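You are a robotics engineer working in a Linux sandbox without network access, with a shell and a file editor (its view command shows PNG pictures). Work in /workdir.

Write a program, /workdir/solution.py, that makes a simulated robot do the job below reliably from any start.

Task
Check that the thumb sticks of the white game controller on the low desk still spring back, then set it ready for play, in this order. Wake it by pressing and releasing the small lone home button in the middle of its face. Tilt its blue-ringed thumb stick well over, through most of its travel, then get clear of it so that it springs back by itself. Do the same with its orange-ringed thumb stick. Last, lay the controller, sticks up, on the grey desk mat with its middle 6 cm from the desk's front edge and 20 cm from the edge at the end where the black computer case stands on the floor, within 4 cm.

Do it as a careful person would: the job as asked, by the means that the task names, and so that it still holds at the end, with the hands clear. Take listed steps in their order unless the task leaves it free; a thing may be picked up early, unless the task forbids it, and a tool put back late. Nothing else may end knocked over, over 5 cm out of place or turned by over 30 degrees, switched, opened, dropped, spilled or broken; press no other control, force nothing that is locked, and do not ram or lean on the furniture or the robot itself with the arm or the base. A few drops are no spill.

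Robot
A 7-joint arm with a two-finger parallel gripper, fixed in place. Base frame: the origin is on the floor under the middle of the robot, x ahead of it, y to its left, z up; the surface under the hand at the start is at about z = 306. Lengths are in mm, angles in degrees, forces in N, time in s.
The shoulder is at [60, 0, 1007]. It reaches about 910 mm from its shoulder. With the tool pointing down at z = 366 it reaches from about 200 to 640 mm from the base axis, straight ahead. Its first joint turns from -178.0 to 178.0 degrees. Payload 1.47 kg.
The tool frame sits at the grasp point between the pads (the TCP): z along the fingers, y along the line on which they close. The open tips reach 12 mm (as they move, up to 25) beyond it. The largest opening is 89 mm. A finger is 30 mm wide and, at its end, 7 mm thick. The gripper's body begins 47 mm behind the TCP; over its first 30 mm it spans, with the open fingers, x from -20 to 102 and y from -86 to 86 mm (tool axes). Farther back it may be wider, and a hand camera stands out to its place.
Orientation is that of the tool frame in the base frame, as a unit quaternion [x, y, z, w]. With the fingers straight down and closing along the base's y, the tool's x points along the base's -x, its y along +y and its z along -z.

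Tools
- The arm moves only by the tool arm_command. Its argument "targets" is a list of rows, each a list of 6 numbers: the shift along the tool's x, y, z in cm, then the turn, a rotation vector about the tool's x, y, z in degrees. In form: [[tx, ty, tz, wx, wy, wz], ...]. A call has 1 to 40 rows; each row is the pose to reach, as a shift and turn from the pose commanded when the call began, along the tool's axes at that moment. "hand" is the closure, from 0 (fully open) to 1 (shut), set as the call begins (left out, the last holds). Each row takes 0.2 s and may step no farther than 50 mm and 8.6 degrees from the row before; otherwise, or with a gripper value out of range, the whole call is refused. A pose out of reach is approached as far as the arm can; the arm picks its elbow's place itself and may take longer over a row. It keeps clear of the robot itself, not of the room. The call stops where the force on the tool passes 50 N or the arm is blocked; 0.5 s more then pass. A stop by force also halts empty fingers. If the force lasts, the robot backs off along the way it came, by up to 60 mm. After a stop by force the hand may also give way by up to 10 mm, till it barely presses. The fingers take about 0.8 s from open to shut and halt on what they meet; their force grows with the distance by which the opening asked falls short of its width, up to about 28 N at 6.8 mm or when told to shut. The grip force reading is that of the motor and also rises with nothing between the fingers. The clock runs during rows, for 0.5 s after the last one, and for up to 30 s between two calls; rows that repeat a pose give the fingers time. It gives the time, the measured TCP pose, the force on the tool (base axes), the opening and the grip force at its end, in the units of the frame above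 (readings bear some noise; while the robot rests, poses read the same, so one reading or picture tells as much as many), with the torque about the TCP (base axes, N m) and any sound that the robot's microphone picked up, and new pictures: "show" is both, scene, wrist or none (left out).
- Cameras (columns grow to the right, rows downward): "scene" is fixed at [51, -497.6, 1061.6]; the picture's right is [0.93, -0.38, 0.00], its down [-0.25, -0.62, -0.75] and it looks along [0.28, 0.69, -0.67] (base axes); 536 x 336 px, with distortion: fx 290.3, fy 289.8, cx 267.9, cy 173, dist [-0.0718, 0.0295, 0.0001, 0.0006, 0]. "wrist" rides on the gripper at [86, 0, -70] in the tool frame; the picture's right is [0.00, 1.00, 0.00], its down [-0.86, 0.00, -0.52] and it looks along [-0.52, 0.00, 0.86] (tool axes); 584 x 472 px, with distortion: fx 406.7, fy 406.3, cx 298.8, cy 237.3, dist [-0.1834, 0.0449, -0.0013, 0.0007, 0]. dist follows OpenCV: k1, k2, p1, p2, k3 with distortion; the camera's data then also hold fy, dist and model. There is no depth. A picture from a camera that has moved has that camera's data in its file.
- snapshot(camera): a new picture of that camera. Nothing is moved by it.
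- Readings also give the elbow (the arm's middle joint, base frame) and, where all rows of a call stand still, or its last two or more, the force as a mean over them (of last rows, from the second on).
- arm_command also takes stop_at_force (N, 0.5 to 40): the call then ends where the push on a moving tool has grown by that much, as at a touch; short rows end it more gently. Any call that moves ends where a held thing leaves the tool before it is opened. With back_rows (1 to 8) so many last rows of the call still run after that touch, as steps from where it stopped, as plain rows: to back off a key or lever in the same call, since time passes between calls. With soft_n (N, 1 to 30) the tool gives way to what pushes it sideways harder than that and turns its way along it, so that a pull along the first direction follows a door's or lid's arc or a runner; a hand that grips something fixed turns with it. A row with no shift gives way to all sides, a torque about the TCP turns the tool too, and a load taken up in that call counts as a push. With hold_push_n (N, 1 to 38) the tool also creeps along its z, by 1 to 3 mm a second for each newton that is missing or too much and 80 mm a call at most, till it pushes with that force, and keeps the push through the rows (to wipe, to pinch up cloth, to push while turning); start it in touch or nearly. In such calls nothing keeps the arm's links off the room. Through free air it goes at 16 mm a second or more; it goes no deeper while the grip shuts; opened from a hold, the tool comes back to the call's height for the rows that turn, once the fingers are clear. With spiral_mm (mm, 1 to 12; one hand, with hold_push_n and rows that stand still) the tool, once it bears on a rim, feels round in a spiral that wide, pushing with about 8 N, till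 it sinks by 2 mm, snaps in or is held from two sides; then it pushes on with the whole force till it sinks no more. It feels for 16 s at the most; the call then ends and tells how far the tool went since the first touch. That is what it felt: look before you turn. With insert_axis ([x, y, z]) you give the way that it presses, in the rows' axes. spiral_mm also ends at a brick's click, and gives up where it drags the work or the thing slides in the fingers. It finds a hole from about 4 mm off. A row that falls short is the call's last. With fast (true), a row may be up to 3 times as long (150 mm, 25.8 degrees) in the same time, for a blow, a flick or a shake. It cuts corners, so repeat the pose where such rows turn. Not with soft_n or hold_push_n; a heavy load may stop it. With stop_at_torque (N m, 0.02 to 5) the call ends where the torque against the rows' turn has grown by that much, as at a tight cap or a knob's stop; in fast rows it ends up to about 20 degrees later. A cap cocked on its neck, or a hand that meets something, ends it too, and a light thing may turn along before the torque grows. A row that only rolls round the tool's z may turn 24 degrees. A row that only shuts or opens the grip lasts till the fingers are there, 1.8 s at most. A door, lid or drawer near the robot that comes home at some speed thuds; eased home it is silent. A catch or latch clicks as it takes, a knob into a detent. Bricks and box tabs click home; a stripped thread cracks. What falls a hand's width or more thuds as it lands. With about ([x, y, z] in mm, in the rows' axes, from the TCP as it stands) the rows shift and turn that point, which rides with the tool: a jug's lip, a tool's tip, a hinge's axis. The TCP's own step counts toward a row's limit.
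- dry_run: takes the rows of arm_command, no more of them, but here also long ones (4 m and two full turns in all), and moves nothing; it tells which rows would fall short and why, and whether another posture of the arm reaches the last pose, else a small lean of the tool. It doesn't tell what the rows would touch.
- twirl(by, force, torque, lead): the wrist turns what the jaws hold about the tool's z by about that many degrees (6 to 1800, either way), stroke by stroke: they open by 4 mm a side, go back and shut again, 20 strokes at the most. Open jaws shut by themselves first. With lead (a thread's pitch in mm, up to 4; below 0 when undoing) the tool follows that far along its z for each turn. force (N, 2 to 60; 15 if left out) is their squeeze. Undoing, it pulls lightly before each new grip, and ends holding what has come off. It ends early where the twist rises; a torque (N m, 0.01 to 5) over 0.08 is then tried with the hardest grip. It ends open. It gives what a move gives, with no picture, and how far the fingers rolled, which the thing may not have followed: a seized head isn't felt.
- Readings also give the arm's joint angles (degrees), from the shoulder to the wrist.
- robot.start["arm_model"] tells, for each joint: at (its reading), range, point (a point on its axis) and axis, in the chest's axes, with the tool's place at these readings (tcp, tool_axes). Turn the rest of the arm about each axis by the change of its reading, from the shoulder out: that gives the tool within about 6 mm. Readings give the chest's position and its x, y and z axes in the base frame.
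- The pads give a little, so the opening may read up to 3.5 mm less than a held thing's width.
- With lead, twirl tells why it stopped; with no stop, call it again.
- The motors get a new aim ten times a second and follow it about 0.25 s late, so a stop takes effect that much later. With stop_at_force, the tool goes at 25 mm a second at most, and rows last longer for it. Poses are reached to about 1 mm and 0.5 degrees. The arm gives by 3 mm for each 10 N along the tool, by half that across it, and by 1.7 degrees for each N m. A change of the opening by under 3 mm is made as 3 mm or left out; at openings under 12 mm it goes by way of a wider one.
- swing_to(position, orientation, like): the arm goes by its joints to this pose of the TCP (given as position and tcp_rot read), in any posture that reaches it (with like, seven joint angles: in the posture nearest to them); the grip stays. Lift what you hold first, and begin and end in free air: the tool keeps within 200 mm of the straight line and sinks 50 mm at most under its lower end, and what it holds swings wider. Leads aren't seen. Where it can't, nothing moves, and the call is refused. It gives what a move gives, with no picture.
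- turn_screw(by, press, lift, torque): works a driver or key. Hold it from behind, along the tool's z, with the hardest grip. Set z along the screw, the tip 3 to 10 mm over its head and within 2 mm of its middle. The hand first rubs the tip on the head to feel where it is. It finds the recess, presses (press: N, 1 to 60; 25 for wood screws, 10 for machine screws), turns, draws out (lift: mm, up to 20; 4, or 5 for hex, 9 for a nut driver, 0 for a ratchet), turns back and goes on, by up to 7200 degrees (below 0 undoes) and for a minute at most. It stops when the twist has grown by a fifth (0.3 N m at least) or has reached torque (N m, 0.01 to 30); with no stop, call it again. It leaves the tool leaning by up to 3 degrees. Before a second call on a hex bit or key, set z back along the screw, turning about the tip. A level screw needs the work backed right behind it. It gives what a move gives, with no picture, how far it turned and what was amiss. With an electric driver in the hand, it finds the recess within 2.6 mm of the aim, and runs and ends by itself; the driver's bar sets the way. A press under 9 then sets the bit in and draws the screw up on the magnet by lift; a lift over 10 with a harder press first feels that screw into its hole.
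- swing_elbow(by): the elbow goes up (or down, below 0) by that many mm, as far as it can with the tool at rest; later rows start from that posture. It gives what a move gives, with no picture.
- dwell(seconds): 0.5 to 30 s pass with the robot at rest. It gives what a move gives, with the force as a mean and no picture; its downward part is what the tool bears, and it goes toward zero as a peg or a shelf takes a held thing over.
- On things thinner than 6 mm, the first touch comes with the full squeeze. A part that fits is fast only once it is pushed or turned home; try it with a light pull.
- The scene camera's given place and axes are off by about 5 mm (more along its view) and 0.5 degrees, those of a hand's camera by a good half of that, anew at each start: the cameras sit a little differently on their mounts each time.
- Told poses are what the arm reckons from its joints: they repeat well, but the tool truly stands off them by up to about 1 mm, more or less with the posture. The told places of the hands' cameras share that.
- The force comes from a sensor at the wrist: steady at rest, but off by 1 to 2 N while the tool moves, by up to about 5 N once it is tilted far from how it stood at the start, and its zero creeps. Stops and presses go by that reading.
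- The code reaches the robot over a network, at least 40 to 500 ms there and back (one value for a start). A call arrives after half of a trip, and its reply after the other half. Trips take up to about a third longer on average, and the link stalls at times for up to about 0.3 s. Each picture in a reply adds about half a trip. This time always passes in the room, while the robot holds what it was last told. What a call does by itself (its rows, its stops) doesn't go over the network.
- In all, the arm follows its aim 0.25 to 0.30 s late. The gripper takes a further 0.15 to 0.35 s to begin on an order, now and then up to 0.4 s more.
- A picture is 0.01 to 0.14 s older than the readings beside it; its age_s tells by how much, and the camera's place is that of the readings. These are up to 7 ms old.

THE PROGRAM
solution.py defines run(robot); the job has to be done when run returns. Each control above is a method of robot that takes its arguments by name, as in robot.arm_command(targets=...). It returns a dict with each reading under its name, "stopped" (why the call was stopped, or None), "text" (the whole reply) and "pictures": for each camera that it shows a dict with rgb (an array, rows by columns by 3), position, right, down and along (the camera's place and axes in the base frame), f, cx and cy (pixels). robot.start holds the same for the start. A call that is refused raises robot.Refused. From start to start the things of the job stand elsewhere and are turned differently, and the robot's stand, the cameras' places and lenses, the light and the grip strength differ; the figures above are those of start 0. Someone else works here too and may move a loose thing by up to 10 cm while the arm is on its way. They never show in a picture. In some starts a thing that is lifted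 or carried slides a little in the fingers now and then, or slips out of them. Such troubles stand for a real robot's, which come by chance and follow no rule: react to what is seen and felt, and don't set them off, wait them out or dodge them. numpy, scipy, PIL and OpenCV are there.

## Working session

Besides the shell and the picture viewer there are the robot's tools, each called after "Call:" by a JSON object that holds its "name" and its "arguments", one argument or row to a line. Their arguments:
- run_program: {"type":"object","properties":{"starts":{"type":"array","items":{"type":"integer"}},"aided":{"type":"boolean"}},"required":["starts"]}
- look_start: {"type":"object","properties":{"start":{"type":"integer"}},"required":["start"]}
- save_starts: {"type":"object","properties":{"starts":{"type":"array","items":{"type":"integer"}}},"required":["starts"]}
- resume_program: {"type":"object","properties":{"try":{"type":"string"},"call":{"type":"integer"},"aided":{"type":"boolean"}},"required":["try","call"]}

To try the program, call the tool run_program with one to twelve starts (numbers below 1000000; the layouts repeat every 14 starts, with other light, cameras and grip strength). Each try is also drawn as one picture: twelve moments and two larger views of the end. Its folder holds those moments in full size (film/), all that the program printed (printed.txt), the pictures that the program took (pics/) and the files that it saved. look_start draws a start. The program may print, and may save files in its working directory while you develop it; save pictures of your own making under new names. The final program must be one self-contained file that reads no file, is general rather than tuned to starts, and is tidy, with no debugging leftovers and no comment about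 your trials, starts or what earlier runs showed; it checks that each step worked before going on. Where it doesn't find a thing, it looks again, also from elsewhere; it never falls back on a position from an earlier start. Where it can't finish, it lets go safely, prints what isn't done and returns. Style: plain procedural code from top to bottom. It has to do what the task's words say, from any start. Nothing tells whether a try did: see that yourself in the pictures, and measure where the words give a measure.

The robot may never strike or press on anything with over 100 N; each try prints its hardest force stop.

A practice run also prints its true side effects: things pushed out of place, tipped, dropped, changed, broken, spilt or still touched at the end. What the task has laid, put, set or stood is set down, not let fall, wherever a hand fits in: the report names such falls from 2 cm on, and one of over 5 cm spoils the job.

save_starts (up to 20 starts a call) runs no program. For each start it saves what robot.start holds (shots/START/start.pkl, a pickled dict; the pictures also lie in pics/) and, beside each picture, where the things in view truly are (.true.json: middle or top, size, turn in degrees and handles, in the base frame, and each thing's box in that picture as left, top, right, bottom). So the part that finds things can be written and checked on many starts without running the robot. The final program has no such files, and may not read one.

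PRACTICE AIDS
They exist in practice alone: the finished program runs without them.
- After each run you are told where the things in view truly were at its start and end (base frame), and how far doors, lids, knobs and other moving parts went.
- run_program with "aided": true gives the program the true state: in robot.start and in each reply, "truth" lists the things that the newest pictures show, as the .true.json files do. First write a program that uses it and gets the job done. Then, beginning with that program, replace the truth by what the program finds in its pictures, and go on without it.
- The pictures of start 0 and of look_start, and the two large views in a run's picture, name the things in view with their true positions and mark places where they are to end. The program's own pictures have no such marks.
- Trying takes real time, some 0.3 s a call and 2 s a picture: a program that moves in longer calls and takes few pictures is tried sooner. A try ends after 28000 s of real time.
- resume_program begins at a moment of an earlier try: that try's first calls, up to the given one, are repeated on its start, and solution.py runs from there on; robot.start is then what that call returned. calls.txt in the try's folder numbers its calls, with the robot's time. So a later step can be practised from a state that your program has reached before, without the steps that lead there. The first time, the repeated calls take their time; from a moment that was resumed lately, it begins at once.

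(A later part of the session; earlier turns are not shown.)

View /workdir/runs/024_start70001/film.png

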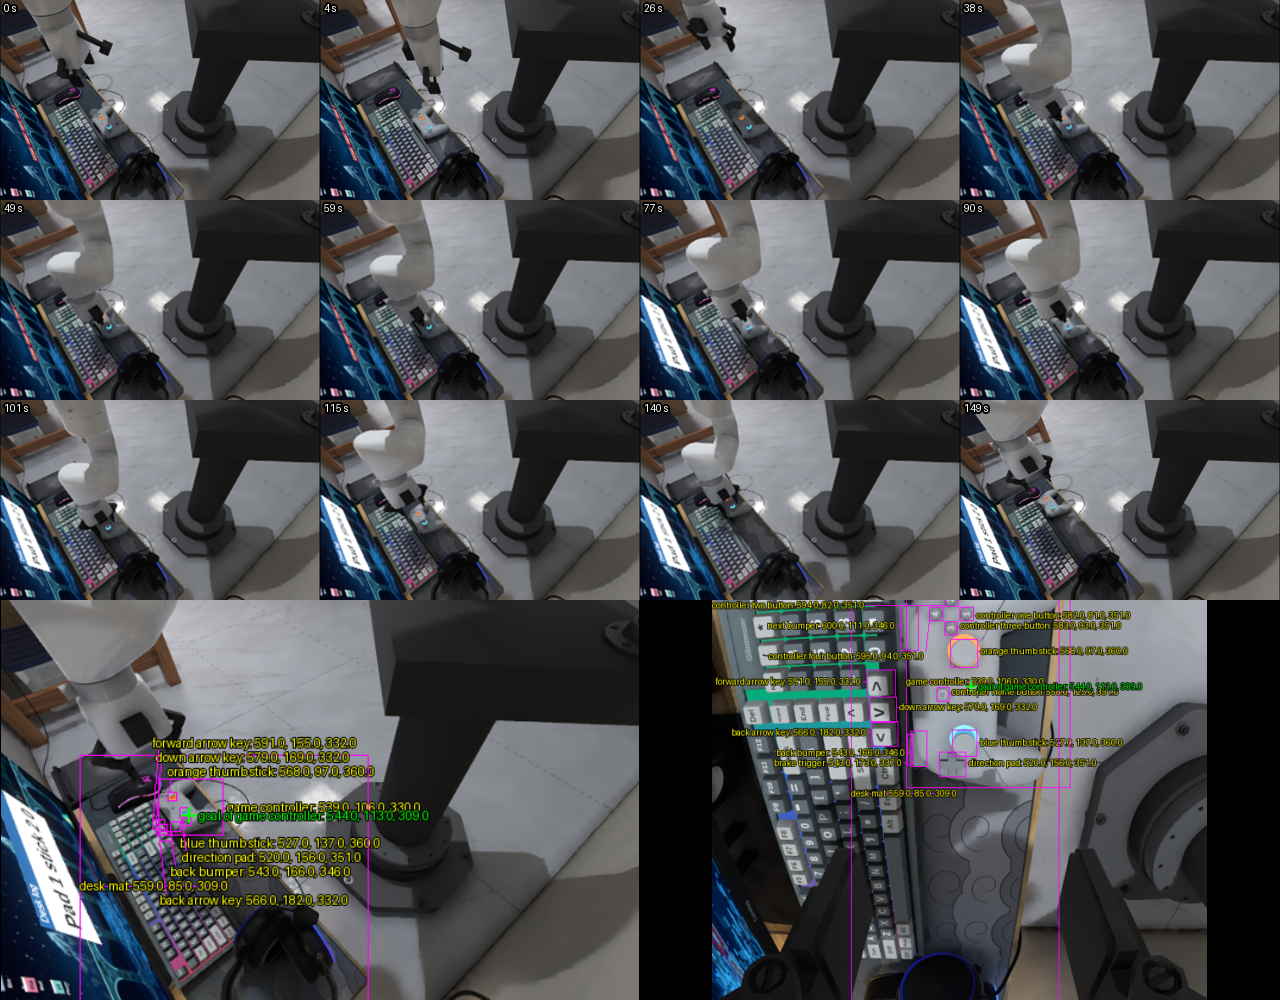

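```bash
cd /workdir && cat solution.py
```

```text
"""Wake the game controller, try both thumb sticks, and lay it on the desk mat.

A pose is [x, y, z, yaw] in the base frame (mm, degrees). The controller's pose is
that of the point between its two glowing rings. Its u axis runs from the blue ring
to the orange one, its v axis from the handles towards the shoulder buttons.
"""
from types import SimpleNamespace

import cv2
import numpy as np
from scipy.ndimage import binary_opening, maximum_filter
from scipy.optimize import least_squares
from scipy.spatial.transform import Rotation
from scipy.special import expit

UP = np.array([0.0, 0.0, 1.0])

# The controller. A stick's side is both the sign of its u and of its ring's red - blue.
BLUE, ORANGE = -1, 1
STICK_SPAN = 56.5
RING_RADIUS, WELL_RADIUS, RING_HEIGHT = 10.0, 7.0, 45.0
CAP_RADIUS, STICK_LENGTH, PIVOT_DEPTH = 7.65, 19.7, 10.0
HOME_V = 13.7
MIDDLE_U, MIDDLE_V = 1.8, -13.3
WAIST_V, WAIST_WIDTH = 6.3, 57.0

# The desk. The controller is laid a little short of the 60 mm asked for, well within
# the tolerance, so that its triggers stay off the keyboard.
DESK_Z = 306.0
BARE_STRIP = 3.0
FROM_FRONT, FROM_END = 51.0, 200.0

# The hand: how far the shut fingertips reach beyond the TCP, and its closure round the waist.
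TIP = 25.0
AROUND_WAIST = 0.26
SURVEY_HEIGHT, SURVEY_TURN = 210.0, -50.0
CARRY_LIFT = 10.0

# The stroke that tilts a stick: a little aside, so that the camera sees the cap, and
# with the fingertips high enough over the face to miss the buttons.
STROKE_ASIDE, STROKE_HEIGHT = -6.0, 5.7
STROKE_FROM_V, STROKE_TO_V = -19.3, -5.3


class Unfinished(Exception):
    """A step could not be done or confirmed."""


# ---------------------------------------------------------------- geometry

def wrap(angle):
    return (angle + 180) % 360 - 180


def heading(vector):
    return np.degrees(np.arctan2(vector[1], vector[0]))


def direction(yaw):
    return np.array([np.cos(np.radians(yaw)), np.sin(np.radians(yaw)), 0.0])


def point(pose, u=0.0, v=0.0, up=0.0):
    """Base frame position of (u, v, up) in a pose's axes; u and v may be arrays."""
    return (pose[:3] + np.multiply.outer(u, direction(pose[3]))
            + np.multiply.outer(v, direction(pose[3] + 90)) + up * UP)


def ring(pad, side):
    return point(pad, side * STICK_SPAN / 2)


def pose_between(blue, orange):
    return np.append((blue + orange) / 2, heading(orange - blue))


# ---------------------------------------------------------------- cameras

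def camera_axes(pic):
    return np.array([pic["right"], pic["down"], pic["along"]])


def project(pic, points):
    """Pixels of base frame points; those far outside the view go far off the picture."""
    local = (np.asarray(points) - pic["position"]) @ camera_axes(pic).T
    depth = np.maximum(local[..., 2], 1e-3)
    x, y = local[..., 0] / depth, local[..., 1] / depth
    k1, k2, p1, p2, k3 = pic["dist"]
    r = x * x + y * y
    gain = 1 + r * (k1 + r * (k2 + r * k3))
    pixels = np.stack([pic["f"] * (x * gain + 2 * p1 * x * y + p2 * (r + 2 * x * x)) + pic["cx"],
                       pic["fy"] * (y * gain + 2 * p2 * x * y + p1 * (r + 2 * y * y)) + pic["cy"]], -1)
    pixels[r > 0.4 * (np.hypot(*pic["rgb"].shape[:2]) / pic["f"]) ** 2] = -1e4
    return pixels


def rays(pic, pixels):
    matrix = np.array([[pic["f"], 0, pic["cx"]], [0, pic["fy"], pic["cy"]], [0, 0, 1.0]])
    flat = cv2.undistortPoints(pixels.astype(float).reshape(-1, 1, 2), matrix, np.array(pic["dist"], float))
    return np.c_[flat.reshape(-1, 2), np.ones(len(pixels))] @ camera_axes(pic)


def sample(pic, grid):
    """Colours at a grid of base frame points; NaN outside the picture."""
    pixels = project(pic, grid).astype(np.float32)
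    return cv2.remap(pic["rgb"].astype(np.float32), pixels[..., 0], pixels[..., 1], cv2.INTER_LINEAR,
                     borderValue=(np.nan,) * 3)


def wrist_picture(reply, mount):
    """A reply's wrist picture, with its camera shifted and turned by the mount's error."""
    pic = dict(reply["pictures"]["wrist"])
    tool = Rotation.from_quat(reply["tcp_rot"])
    turn = Rotation.from_rotvec(tool.apply(mount[3:]), degrees=True)
    pic["position"] = pic["position"] + tool.apply(mount[:3])
    pic["right"], pic["down"], pic["along"] = turn.apply(camera_axes(pic))
    return pic


# ---------------------------------------------------------------- seeing the controller

def spot_controller(pic, least_score):
    """Rough poses, likeliest first: a blue and an orange light, a stick span apart, on a plain face."""
    base = np.array([0, 0, DESK_Z + RING_HEIGHT, 0])
    grid = point(base, *np.meshgrid(np.arange(-500, 950, 2.0), np.arange(-900, 900, 2.0)))
    plan = np.nan_to_num(sample(pic, grid))
    warmth = (plan[..., 0] - plan[..., 2]) * plan.max(-1) / 255
    warmth = cv2.GaussianBlur(warmth, (0, 0), 3) - cv2.GaussianBlur(warmth, (0, 0), 9)
    spots = {}
    for side in (BLUE, ORANGE):
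        strength = side * warmth
        peaks = (strength == maximum_filter(strength, 9)) & (strength > 0.6 * least_score)
        spots[side] = list(zip(grid[peaks], strength[peaks]))

    found = []
    for blue, blue_strength in spots[BLUE]:
        for orange, orange_strength in spots[ORANGE]:
            misfit = np.linalg.norm(orange - blue) - STICK_SPAN
            if abs(misfit) > 14:
                continue
            pad = pose_between(blue, orange)
            face = sample(pic, point(pad, *np.meshgrid(np.arange(-12, 13, 1.5), np.arange(-10, 20, 1.5))))
            level = face.mean() + 1
            tint = np.ptp(face.mean((0, 1))) / level
            roughness = np.median(np.hypot(*np.gradient(face.mean(-1)))) / level
            score = np.sqrt(blue_strength * orange_strength) * min(1, level / 80) / (
                1 + (misfit / 12) ** 2 + (tint / 0.25) ** 2 + (roughness / 0.04) ** 2)
            if score > least_score and 250 < np.linalg.norm(pad[:2]) < 720:
                found.append((score, pad))
    return [pad for _, pad in sorted(found, key=lambda entry: -entry[0])[:3]]


def ring_glow(pic, centre, side):
    """Rays round a ring and how much each glows (0 to 1), leaving out the black fingers."""
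    outline = project(pic, [centre + 18 * direction(a) for a in range(0, 360, 20)])
    if np.abs(outline).max() > 5000:
        return None
    patch = cv2.fillConvexPoly(np.zeros(pic["rgb"].shape[:2], np.uint8), np.int32(outline), 1)
    level = pic["rgb"].max(-1)
    rows, columns = np.nonzero(patch & (level > 0.38 * np.percentile(level, 75)))
    if len(rows) < 100:
        return None
    colour = pic["rgb"][rows, columns].astype(float)
    chroma = side * (colour[:, 0] - colour[:, 2])
    chroma -= np.percentile(chroma, 35)
    face = np.median(level[rows, columns])
    glowing = (chroma > 0.25 * face) & (level[rows, columns] >= face)
    if glowing.sum() < 20:
        return None
    glow = np.clip((chroma / np.percentile(chroma[glowing], 35) - 0.2) / 0.6, 0, 1)
    some = slice(None, None, 1 + len(rows) // 4000)
    return rays(pic, np.c_[columns, rows][some]), glow[some]


def fit_stick(pic, guess, side, yaw, lean=0.0):
    """Fit a glowing well and its rim, which bright light washes out, half hidden by the stick's cap.

    Gives the ring's centre and the stick's lean towards v in degrees, or None.
    """
    seen = ring_glow(pic, guess, side)
    if seen is None:
        return None
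    sight, glow = seen
    eye = np.asarray(pic["position"])
    pixel_size = np.linalg.norm(guess - eye) / pic["f"]

    def disc(centre, normal, radius, blur):
        hits = eye + sight * ((centre - eye) @ normal / (sight @ normal))[:, None]
        return expit((radius - np.linalg.norm(hits - centre, axis=1)) / (blur * pixel_size))

    def misfit(values, blur):
        x, y, tilt, rim_glow = values
        centre, angle = guess + [x, y, 0], np.radians(tilt)
        stem = np.cos(angle) * UP + np.sin(angle) * direction(yaw + 90)
        cap = disc(centre - PIVOT_DEPTH * UP + STICK_LENGTH * stem, stem, CAP_RADIUS, blur)
        well, whole = (disc(centre, UP, radius, blur) for radius in (WELL_RADIUS, RING_RADIUS))
        shown = (well + rim_glow * (whole - well)) * (1 - cap)
        return np.append(shown - glow, (tilt - lean) / 30)

    values = [0.0, 0.0, lean, 1.0]
    for blur in (2.0, 0.5):
        fit = least_squares(misfit, values, args=(blur,), x_scale=[1, 1, 3, 0.1], max_nfev=25)
        values = fit.x
    if 2 * fit.cost > 0.35 * glow.sum():
        return None
    return guess + [values[0], values[1], 0], values[2]


def see_controller(pic):
    """Exact pose from a wrist picture, with the height given by the sticks' span, or None."""
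    eye = np.asarray(pic["position"])
    for pad in spot_controller(pic, 3):
        for _ in range(3):
            fits = [fit_stick(pic, ring(pad, side), side, pad[3]) for side in (BLUE, ORANGE)]
            if None in fits:
                break
            (blue, _), (orange, _) = fits
            scale = STICK_SPAN / np.linalg.norm(orange - blue)
            pad = pose_between(eye + scale * (blue - eye), eye + scale * (orange - eye))
        else:
            return pad
    return None


# ---------------------------------------------------------------- seeing the desk

def desk_colours(pic, pose, us, vs):
    """Colours on the desk's plane, rows by v and columns by u; NaN where fingers may be."""
    grid = point(pose, *np.meshgrid(us, vs))
    colours = sample(pic, grid)
    colours[project(pic, grid)[..., 1] > pic["cy"] + 0.12 * pic["fy"]] = np.nan
    return colours


def wood_step(pic, pose, us, vs):
    """How much more wood-coloured it is just before each (u, v) than just behind it."""
    before, behind = (desk_colours(pic, pose, us, vs + shift) for shift in (-3, 3))
    before, behind = ((c[..., 0] - c[..., 2]) / (c.mean(-1) + 10) for c in (before, behind))
    return before - behind


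def see_front_edge(pic, near):
    """The line where the mat ends and bare wood shows, between `near` and the robot.

    Gives a pose on that line, with v pointing into the desk, or None.
    """
    us, vs = np.arange(-450, 450, 6.0), np.arange(-250, 0, 2.0)
    lines = []
    for yaw in heading(near) - 90 + np.arange(-75, 76):
        support = np.nan_to_num(wood_step(pic, np.append(near, yaw), us, vs)).clip(0, 0.4).sum(1)
        lines.append((support.max(), vs[support.argmax()], yaw))
    _, offset, yaw = max(lines)

    pose = np.append(near, yaw)
    vs = offset + np.arange(-8, 8.1, 0.5)
    step = np.nan_to_num(wood_step(pic, pose, us, vs))
    clear = step.max(0) > 0.25
    if clear.sum() < 25:
        return None
    weight = (step[:, clear] - 0.5 * step[:, clear].max(0)).clip(0)
    border = vs @ weight / weight.sum(0)
    slope, offset = least_squares(lambda line: line[0] * us[clear] + line[1] - border, [0, offset],
                                  loss="soft_l1").x
    return np.append(point(pose, 0, offset), yaw + np.degrees(np.arctan(slope)))


def see_desk_end(pic, edge, side):
    """The u at which the wooden edge ends on that side, or None if it runs out of view."""
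    us = side * np.arange(-200, 900, 2.0)
    step = wood_step(pic, edge, us, np.zeros(1))[0]
    wood = np.flatnonzero(binary_opening(np.nan_to_num(step) > 0.3, np.ones(12)))
    if len(wood) < 40 or np.isfinite(step[wood[-1]:]).sum() < 25:
        return None
    return us[wood[-1]]


def darkness_beyond(pic, edge, end, side):
    """How much darker than the floor it is beyond an end of the desk, from 0 to 1."""
    beyond = desk_colours(pic, edge, end + side * np.arange(20, 80, 3.0), np.arange(-20, 150, 3.0))
    floor = desk_colours(pic, edge, end - side * np.arange(0, 300, 3.0), np.arange(-150, -30, 3.0))
    return np.nan_to_num(1 - np.nanmedian(beyond) / np.nanpercentile(floor, 75))


# ---------------------------------------------------------------- moving

def position(job):
    return np.array(job.now["position"], float)


def tool_yaw(job):
    return heading(Rotation.from_quat(job.now["tcp_rot"]).apply([1, 0, 0]))


def fingers_down(yaw):
    return Rotation.from_euler("xz", [180, yaw], degrees=True)


def move(job, target, yaw=None, step=35.0, rest=2, **options):
    """Go straight to target with the fingers down, `step` mm a row. Tells whether it got there."""
    start, start_yaw = position(job), tool_yaw(job)
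    to_tool = Rotation.from_quat(job.now["tcp_rot"]).inv()
    turn = 0.0 if yaw is None else wrap(yaw - start_yaw)
    count = int(np.clip(np.ceil(max(np.linalg.norm(target - start) / step, abs(turn) / 8)), 1, 40 - rest))
    rows = [[*to_tool.apply(share * (target - start)) / 10,
             *(to_tool * fingers_down(start_yaw + share * turn)).as_rotvec(degrees=True)]
            for share in np.arange(1, count + 1) / count]
    job.now = job.robot.arm_command(targets=np.array(rows + rows[-1:] * rest).tolist(), **options)
    return (not job.now["stopped"] and np.linalg.norm(position(job) - target) < 4
            and abs(wrap(tool_yaw(job) - start_yaw - turn)) < 3)


def swing_round(job, target, yaw):
    """Take a posture with the elbow up and the wrist unwound, which leaves room to turn both ways."""
    bearing = heading(target)
    job.now = job.robot.swing_to(position=target.tolist(), orientation=fingers_down(yaw).as_quat().tolist(),
                                 like=[bearing, 50, 0, 135, 0, 0, wrap(bearing - yaw)])


def set_hand(job, closure):
    job.now = job.robot.arm_command(targets=[[0.0] * 6] * 7, hand=closure)


def rise_to(job, height, **options):
    return move(job, position(job) + max(0, height - position(job)[2]) * UP, step=12, **options)


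def picture(job):
    """A wrist picture from where the hand is now."""
    if "wrist" not in (job.now.get("pictures") or {}):
        job.now = job.robot.arm_command(targets=[[0.0] * 6] * 2, show="wrist")
    return wrist_picture(job.now, job.mount)


# ---------------------------------------------------------------- finding things

def search(job):
    """Find the controller, from other places if need be, and end high above it, lined up with it."""
    height = DESK_Z + RING_HEIGHT + SURVEY_HEIGHT

    def hover(bearing, radius):
        target = radius * direction(bearing) + height * UP
        move(job, target, tool_yaw(job) + bearing - heading(position(job)), show="both")
        return target

    rise_to(job, height, show="both")
    for next_bearing in (0, 30, -30, 15, -15, 45):
        guess = see_controller(picture(job))
        guesses = spot_controller(job.now["pictures"]["scene"], 12) if guess is None else [guess]
        if guesses:
            in_front = hover(heading(guesses[0]), np.linalg.norm(guesses[0][:2]) - 90)
            pad = see_controller(picture(job))
            if pad is not None:
                swing_round(job, in_front, pad[3])
                return pad
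        hover(next_bearing, 350)
    raise Unfinished("the controller is not to be seen")


def look(job, u=-25.0, up=72.0, turn=0.0):
    """Renew the controller's pose from a place over it, following it if it has been moved."""
    for _ in range(5):
        expected = job.pad
        arrived = move(job, point(expected, u, 0, up), expected[3] + turn, show="wrist")
        seen = see_controller(picture(job)) if arrived else None
        if seen is None:
            job.pad = search(job)
            continue
        job.pad = seen
        if np.linalg.norm(seen[:2] - expected[:2]) < 15 and abs(wrap(seen[3] - expected[3])) < 8:
            return
    raise Unfinished("the controller cannot be looked at closely")


def ring_is_at(job, centre, side, slack=2.5):
    fit = fit_stick(picture(job), centre, side, job.pad[3])
    return fit is not None and np.linalg.norm(fit[0] - centre) < slack


def calibrate(job):
    """Find the wrist camera's mount error from three views of the rings at different yaws."""
    for _ in range(4):
        views = []
        for u, up, turn in ((0, 160, SURVEY_TURN), (0, 130, 50), (-18, 90, 0)):
            look(job, u, up, turn)
            views.append((job.now, project(picture(job), [ring(job.pad, BLUE), ring(job.pad, ORANGE)])))

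        def misfit(values):
            mount, pad = values[:6], values[6:]
            rings = [ring(pad, BLUE), ring(pad, ORANGE)]
            errors = [project(wrist_picture(reply, mount), rings) - pixels for reply, pixels in views]
            return np.concatenate([np.ravel(errors) / 0.7, mount[:3] / 3, mount[3:] / 0.3])

        fit = least_squares(misfit, np.append(job.mount, job.pad))
        if np.abs(fit.fun).max() < 3.5:
            job.mount, job.pad = fit.x[:6], fit.x[6:]
            return
    raise Unfinished("the views of the controller do not agree")


def find_goal(job):
    """The pose at which the controller is to lie, from the desk's corner by the black case."""
    near = point(job.pad, up=-RING_HEIGHT)
    rise_to(job, job.pad[2] + 120)
    facing = np.append(job.pad[:3], heading(near) - 90)
    for u, v in ((20, -70), (100, -70), (-30, -120)):
        move(job, point(facing, u, v, SURVEY_HEIGHT), job.pad[3] + SURVEY_TURN, show="wrist")
        edge = see_front_edge(picture(job), near)
        if edge is not None:
            break
    else:
        raise Unfinished("the desk's front edge is not to be seen")

    ends = []
    for side, first in ((1, 190), (-1, 100)):
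        for distance in range(first, 600, 100):
            arrived = move(job, point(edge, side * distance, -15, RING_HEIGHT + SURVEY_HEIGHT),
                           edge[3] + SURVEY_TURN, show="wrist")
            pic = picture(job)
            line = see_front_edge(pic, near)
            end = None if line is None else see_desk_end(pic, line, side)
            if end is not None:
                middle = point(line, end - side * FROM_END, FROM_FRONT - BARE_STRIP, RING_HEIGHT)
                goal = point(np.append(middle, line[3]), -MIDDLE_U, -MIDDLE_V)
                ends.append((darkness_beyond(pic, line, end, side), np.append(goal, line[3])))
            if end is not None or not arrived:
                break
        if ends and ends[-1][0] > 0.48:
            break
    darkness, goal = max(ends, key=lambda end: end[0], default=(0, None))
    if darkness < 0.4:
        raise Unfinished("the desk's end by the black case is not to be seen")
    return goal


# ---------------------------------------------------------------- the steps of the job

def come_down(job, u, v, up, side):
    """Bring the hand down on a place of the controller, as long as that ring stays where it was seen."""
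    centre, yaw = ring(job.pad, side), job.pad[3]
    return (move(job, point(job.pad, u, v, TIP + 27), yaw, show="wrist")
            and ring_is_at(job, centre, side)
            and move(job, point(job.pad, u, v, up), yaw, step=4, rest=3, stop_at_force=4, show="wrist")
            and ring_is_at(job, centre, side))


def press_home(job):
    """Press the home button with the shut fingertips until it clicks and bottoms out."""
    set_hand(job, 1.0)
    for _ in range(4):
        look(job)
        clicked = False
        if come_down(job, 0, HOME_V, TIP + 12, ORANGE):
            unloaded = job.now["wrist_force"][2]
            for _ in range(25):
                job.now = job.robot.arm_command(targets=[[0, 0, 0.12, 0, 0, 0]] * 3)
                clicked = clicked or "click" in str(job.now.get("heard"))
                if job.now["stopped"] or job.now["wrist_force"][2] - unloaded > 3.5:
                    break
        job.face_z = position(job)[2] - TIP
        rise_to(job, job.pad[2] + TIP + 30)
        if clicked:
            return
    raise Unfinished("the home button does not click")


def try_stick(job, side):
    """Push a stick forward to its stop with the side of the fingertips, then lift off it."""
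    u = side * STICK_SPAN / 2 + STROKE_ASIDE
    for attempt in range(4):
        look(job)
        pad, centre = job.pad, ring(job.pad, side)
        level = job.face_z + STROKE_HEIGHT + TIP - pad[2]
        tilted = False
        if come_down(job, u, STROKE_FROM_V, level, side):
            move(job, point(pad, u, STROKE_TO_V + attempt, level), pad[3], step=2, show="wrist")
            pushed = fit_stick(picture(job), centre, side, pad[3], lean=15)
            tilted = "thud" in str(job.now.get("heard")) or (pushed is not None and pushed[1] > 16)
        rise_to(job, pad[2] + level + 25)
        if tilted:
            look(job)
            released = fit_stick(picture(job), ring(job.pad, side), side, job.pad[3])
            if released is not None and abs(released[1]) < 6:
                return
    raise Unfinished("the stick is not seen to tilt and spring back")


def take_hold(job):
    """Grip the controller across its waist and lift it just off the mat."""
    if not come_down(job, MIDDLE_U, WAIST_V, job.face_z - job.pad[2] - 0.6, ORANGE):
        return False
    job.rest_z = position(job)[2]
    set_hand(job, 1.0)
    if abs(job.now["opening"] - WAIST_WIDTH) > 5:
        return False
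    return move(job, position(job) + CARRY_LIFT * UP, job.pad[3], step=3, show="wrist")


def carry(job, goal):
    """Carry the controller over the goal in short legs, stopping if it slides in the fingers."""
    start, start_yaw = position(job), tool_yaw(job)
    lifted = fit_stick(picture(job), ring(job.pad, ORANGE) + CARRY_LIFT * UP, ORANGE, start_yaw)
    if lifted is None or np.linalg.norm(lifted[0][:2] - ring(job.pad, ORANGE)[:2]) > 5:
        return
    in_hand = Rotation.from_quat(job.now["tcp_rot"]).inv().apply(lifted[0] - start)
    target, turn = point(goal, MIDDLE_U, WAIST_V, start[2] - goal[2]), wrap(goal[3] - start_yaw)
    legs = int(1 + max(np.linalg.norm(target - start) // 35, abs(turn) // 8))
    for share in np.arange(1, legs + 1) / legs:
        free = move(job, start + share * (target - start), start_yaw + share * turn, step=4,
                    stop_at_force=6, show="wrist")
        expected = position(job) + Rotation.from_quat(job.now["tcp_rot"]).apply(in_hand)
        if not (free and ring_is_at(job, expected, ORANGE, slack=3)):
            print("The controller has slid or met something; setting it down for a new grip.")
            return


def let_go(job):
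    """Set down whatever the fingers hold, open them and lift the hand clear."""
    if job.rest_z is not None:
        if job.now["opening"] > WAIST_WIDTH - 15:
            move(job, np.append(position(job)[:2], job.rest_z - 4), step=1, rest=0, stop_at_force=3)
        set_hand(job, AROUND_WAIST)
        job.rest_z = None
    rise_to(job, job.pad[2] + 72)


def lay_down(job, goal):
    """Move the controller to the goal, taking a new grip until it is seen to lie there."""
    look(job)
    set_hand(job, AROUND_WAIST)
    for _ in range(10):
        if take_hold(job):
            carry(job, goal)
            hand = np.append(position(job)[:2], [job.pad[2], tool_yaw(job)])
            job.pad = np.append(point(hand, -MIDDLE_U, -WAIST_V), hand[3])
        let_go(job)
        look(job)
        off = job.pad - goal
        if np.linalg.norm(off[:2]) < 10 and abs(off[2]) < 4 and abs(wrap(off[3])) < 8:
            return
    raise Unfinished("the controller does not come to lie at its place")


def run(robot):
    job = SimpleNamespace(
        robot=robot,
        now=robot.start,    # the newest reply
        mount=np.zeros(6),  # the wrist camera's shift and turn on its mount
        pad=None,           # the controller's pose
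        face_z=None,        # the height of its face, as felt
        rest_z=None)        # while it is held: the TCP's height at which it rests on the mat
    to_do = ["wake the controller", "try the blue stick", "try the orange stick", "lay it on the mat"]
    try:
        job.pad = search(job)
        calibrate(job)
        goal = find_goal(job)
        press_home(job)
        to_do.pop(0)
        for side in (BLUE, ORANGE):
            try_stick(job, side)
            to_do.pop(0)
        lay_down(job, goal)
        print("Done: the controller is awake, both sticks spring back, and it lies at its place.")
    except (Unfinished, robot.Refused) as trouble:
        print(f"Stopped: {trouble}. Not done: {', '.join(to_do)}.")
        if job.pad is not None:
            let_go(job)
    rise_to(job, DESK_Z + 200)
```

```bash
cd /workdir && for d in runs/024_start70001 runs/024_start70005 runs/023_start5034; do echo "== $d"; tail -42 $d/calls.txt | cut -c1-170; ls $d/pics | grep png | tail -26 | tr '\n' ' '; echo; done
```

```text
== runs/024_start70001
27 56.9 s arm_command
28 58.2 s arm_command
29 59.5 s arm_command
30 60.8 s arm_command
31 62.1 s arm_command
32 63.4 s arm_command
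33 65.2 s arm_command
34 66.5 s arm_command
35 68.4 s arm_command
36 71.4 s arm_command
37 74.2 s arm_command
38 76.1 s arm_command
39 77.4 s arm_command
40 79.2 s arm_command
41 81.2 s arm_command
42 84.2 s arm_command
43 86.8 s arm_command
44 88.6 s arm_command
45 90.1 s arm_command
46 91.9 s arm_command
47 95.3 s arm_command
48 96.6 s arm_command
49 101.2 s arm_command
50 104.0 s arm_command
51 105.9 s arm_command
52 109.0 s arm_command
53 110.3 s arm_command
54 112.8 s arm_command
55 115.1 s arm_command
56 116.4 s arm_command
57 118.2 s arm_command
58 122.8 s arm_command
59 125.4 s arm_command
60 127.3 s arm_command
61 130.3 s arm_command
62 133.3 s arm_command
63 136.4 s arm_command
64 139.9 s arm_command
65 142.4 s arm_command
66 144.9 s arm_command
67 146.2 s arm_command
68 149.2 s arm_command
016_wrist.png 017_wrist.png 019_wrist.png 044_wrist.png 045_wrist.png 046_wrist.png 048_wrist.png 050_wrist.png 052_wrist.png 053_wrist.png 054_wrist.png 056_wrist.png 058_wrist.png 060_wrist.png 063_wrist.png 064_wrist.png 067_wrist.png 068_wrist.png 074_wrist.png 075_wrist.png 076_wrist.png 079_wrist.png 080_wrist.png 082_wrist.png 083_wrist.png 088_wrist.png 
== runs/024_start70005
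21 46.9 s arm_command
22 48.2 s arm_command
23 49.4 s arm_command
24 50.6 s arm_command
25 51.8 s arm_command
26 53.5 s arm_command
27 54.7 s arm_command
28 56.4 s arm_command
29 58.8 s arm_command
30 61.3 s arm_command
31 63.0 s arm_command
32 64.2 s arm_command
33 66.0 s arm_command
34 67.9 s arm_command
35 70.2 s arm_command
36 72.7 s arm_command
37 74.4 s arm_command
38 75.9 s arm_command
39 77.6 s arm_command
40 80.9 s arm_command
41 82.1 s arm_command
42 86.1 s arm_command
43 88.6 s arm_command
44 90.5 s arm_command
45 92.2 s arm_command
46 93.3 s arm_command
47 95.7 s arm_command
48 97.9 s arm_command
49 99.2 s arm_command
50 100.8 s arm_command
51 104.8 s arm_command
52 107.5 s arm_command
53 109.3 s arm_command
54 112.1 s arm_command
55 114.8 s arm_command
56 117.5 s arm_command
57 120.3 s arm_command
58 123.3 s arm_command
59 125.8 s arm_command
60 128.0 s arm_command
61 129.2 s arm_command
62 132.0 s arm_command
018_wrist.png 019_wrist.png 035_wrist.png 037_wrist.png 038_wrist.png 039_wrist.png 042_wrist.png 043_wrist.png 044_wrist.png 046_wrist.png 047_wrist.png 050_wrist.png 051_wrist.png 054_wrist.png 055_wrist.png 058_wrist.png 059_wrist.png 065_wrist.png 066_wrist.png 067_wrist.png 070_wrist.png 071_wrist.png 073_wrist.png 074_wrist.png 075_wrist.png 081_wrist.png 
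== runs/023_start5034
25 57.9 s arm_command
26 59.3 s arm_command
27 60.8 s arm_command
28 62.3 s arm_command
29 63.8 s arm_command
30 65.6 s arm_command
31 67.1 s arm_command
32 69.2 s arm_command
33 72.3 s arm_command
34 75.2 s arm_command
35 77.3 s arm_command
36 78.8 s arm_command
37 81.0 s arm_command
38 83.3 s arm_command
39 86.4 s arm_command
40 89.5 s arm_command
41 91.6 s arm_command
42 93.3 s arm_command
43 95.4 s arm_command
44 99.3 s arm_command
45 100.7 s arm_command
46 105.4 s arm_command
47 108.5 s arm_command
48 110.6 s arm_command
49 113.5 s arm_command
50 114.9 s arm_command
51 117.6 s arm_command
52 120.1 s arm_command
53 121.5 s arm_command
54 123.6 s arm_command
55 128.3 s arm_command
56 131.2 s arm_command
57 133.3 s arm_command
58 136.4 s arm_command
59 139.4 s arm_command
60 142.5 s arm_command
61 145.7 s arm_command
62 149.1 s arm_command
63 151.8 s arm_command
64 154.4 s arm_command
65 155.9 s arm_command
66 159.3 s arm_command
018_wrist.png 019_wrist.png 040_wrist.png 042_wrist.png 043_wrist.png 045_wrist.png 048_wrist.png 049_wrist.png 050_wrist.png 052_wrist.png 053_wrist.png 056_wrist.png 057_wrist.png 060_wrist.png 062_wrist.png 065_wrist.png 066_wrist.png 071_wrist.png 073_wrist.png 074_wrist.png 077_wrist.png 078_wrist.png 080_wrist.png 081_wrist.png 082_wrist.png 088_wrist.png 
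```

```bash
cd /workdir && python3 - <<'E'
from PIL import Image, ImageDraw
sets={'024_start70001':['063','064','079','080'],'024_start70005':['054','055','070','071'],'023_start5034':['060','062','077','078']}
sets={'024_start70001':['060','063','064','067'],'024_start70005':['051','054','055','058'],'023_start5034':['057','060','062','065']}
W,H=400,324
im=Image.new('RGB',(W*4,H*3))
for r,(d,ns) in enumerate(sets.items()):
    for c,n in enumerate(ns):
        p=Image.open(f'runs/{d}/pics/{n}_wrist.png').convert('RGB').resize((W,H))
        ImageDraw.Draw(p).text((4,4),f'{d} {n}',fill=(255,255,0))
        im.paste(p,(c*W,r*H))
im.save('/tmp/regrips.png')
E
```

```text
(no output)
```

View /tmp/regrips.png

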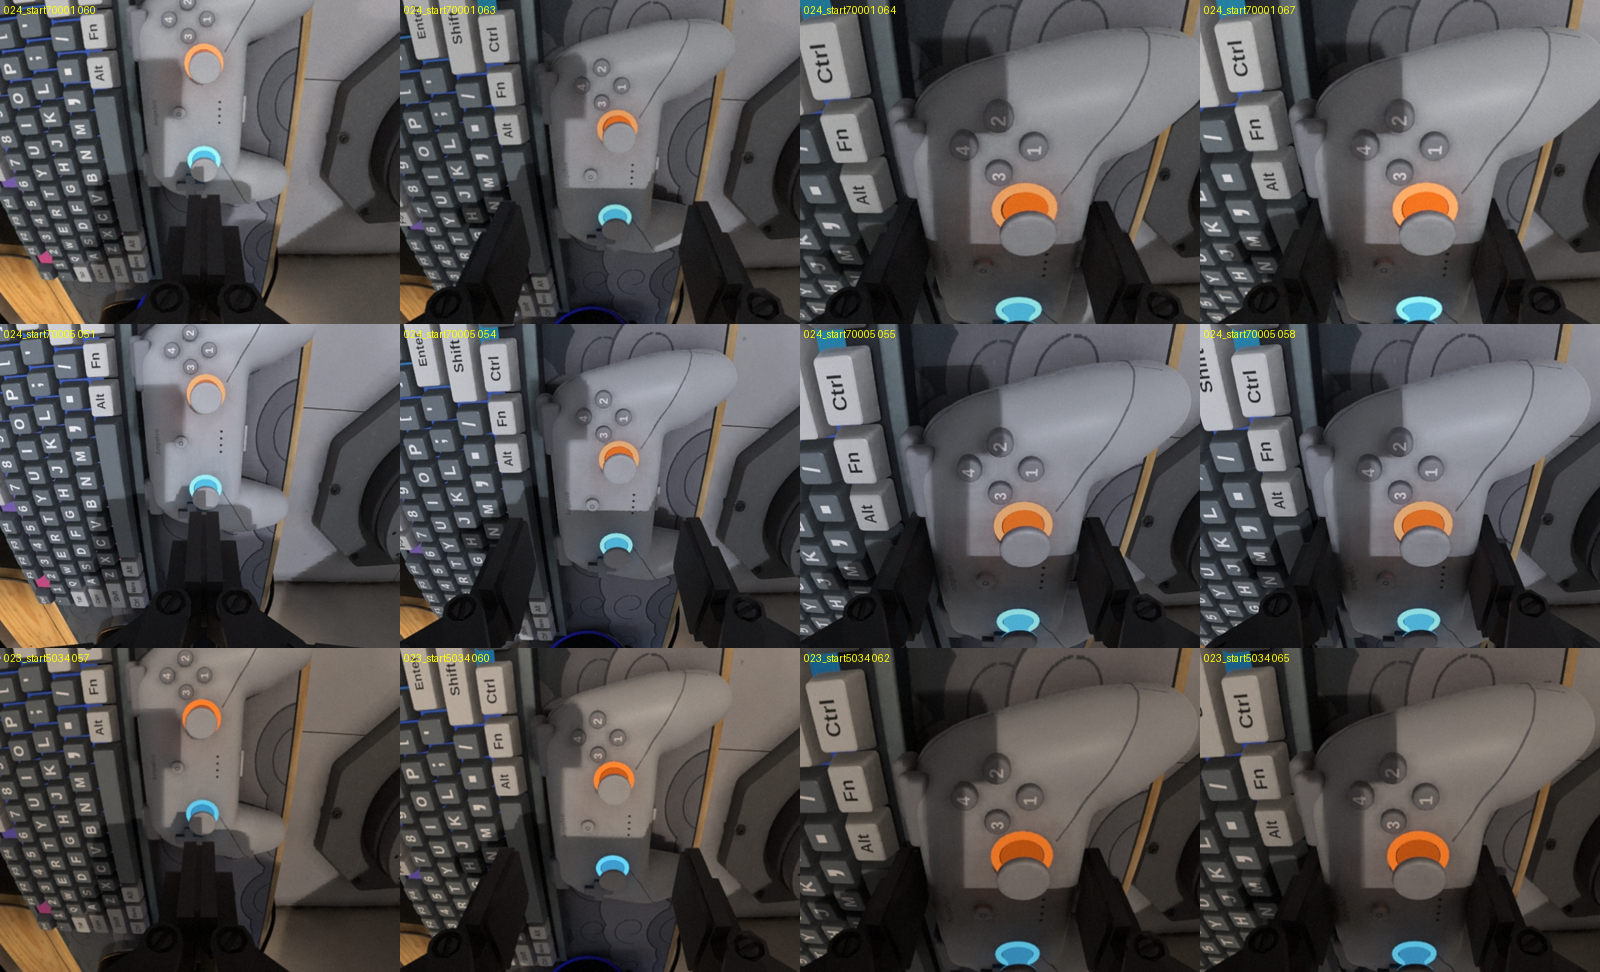

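```bash
cd /workdir && python3 - <<'E'
from PIL import Image, ImageDraw
sets={'024_start70001':['067','068'],'024_start70005':['058','059'],'023_start5034':['065','066']}
W,H=584,472
im=Image.new('RGB',(W*3,H*2))
for c,(d,ns) in enumerate(sets.items()):
    for r,n in enumerate(ns):
        p=Image.open(f'runs/{d}/pics/{n}_wrist.png').convert('RGB').resize((W,H))
        ImageDraw.Draw(p).text((4,4),f'{d} {n}',fill=(255,255,0))
        im.paste(p,(c*W,r*H))
im.save('/tmp/regrips2.png')
E
```

```text
(no output)
```

View /tmp/regrips2.png

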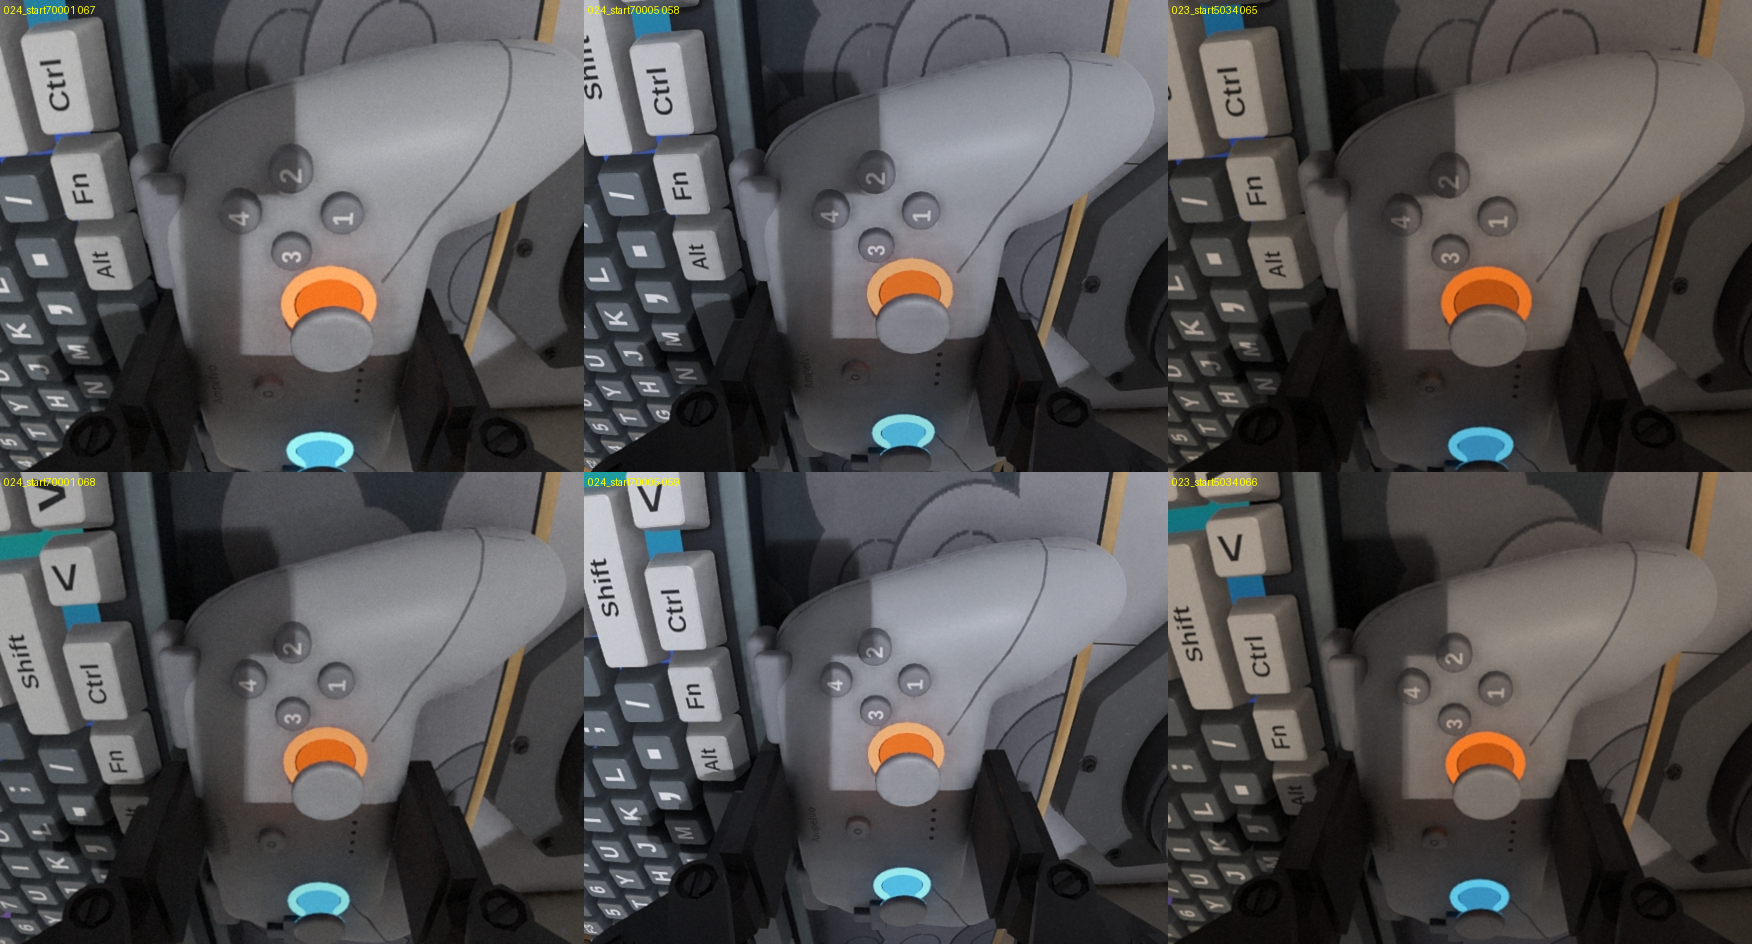

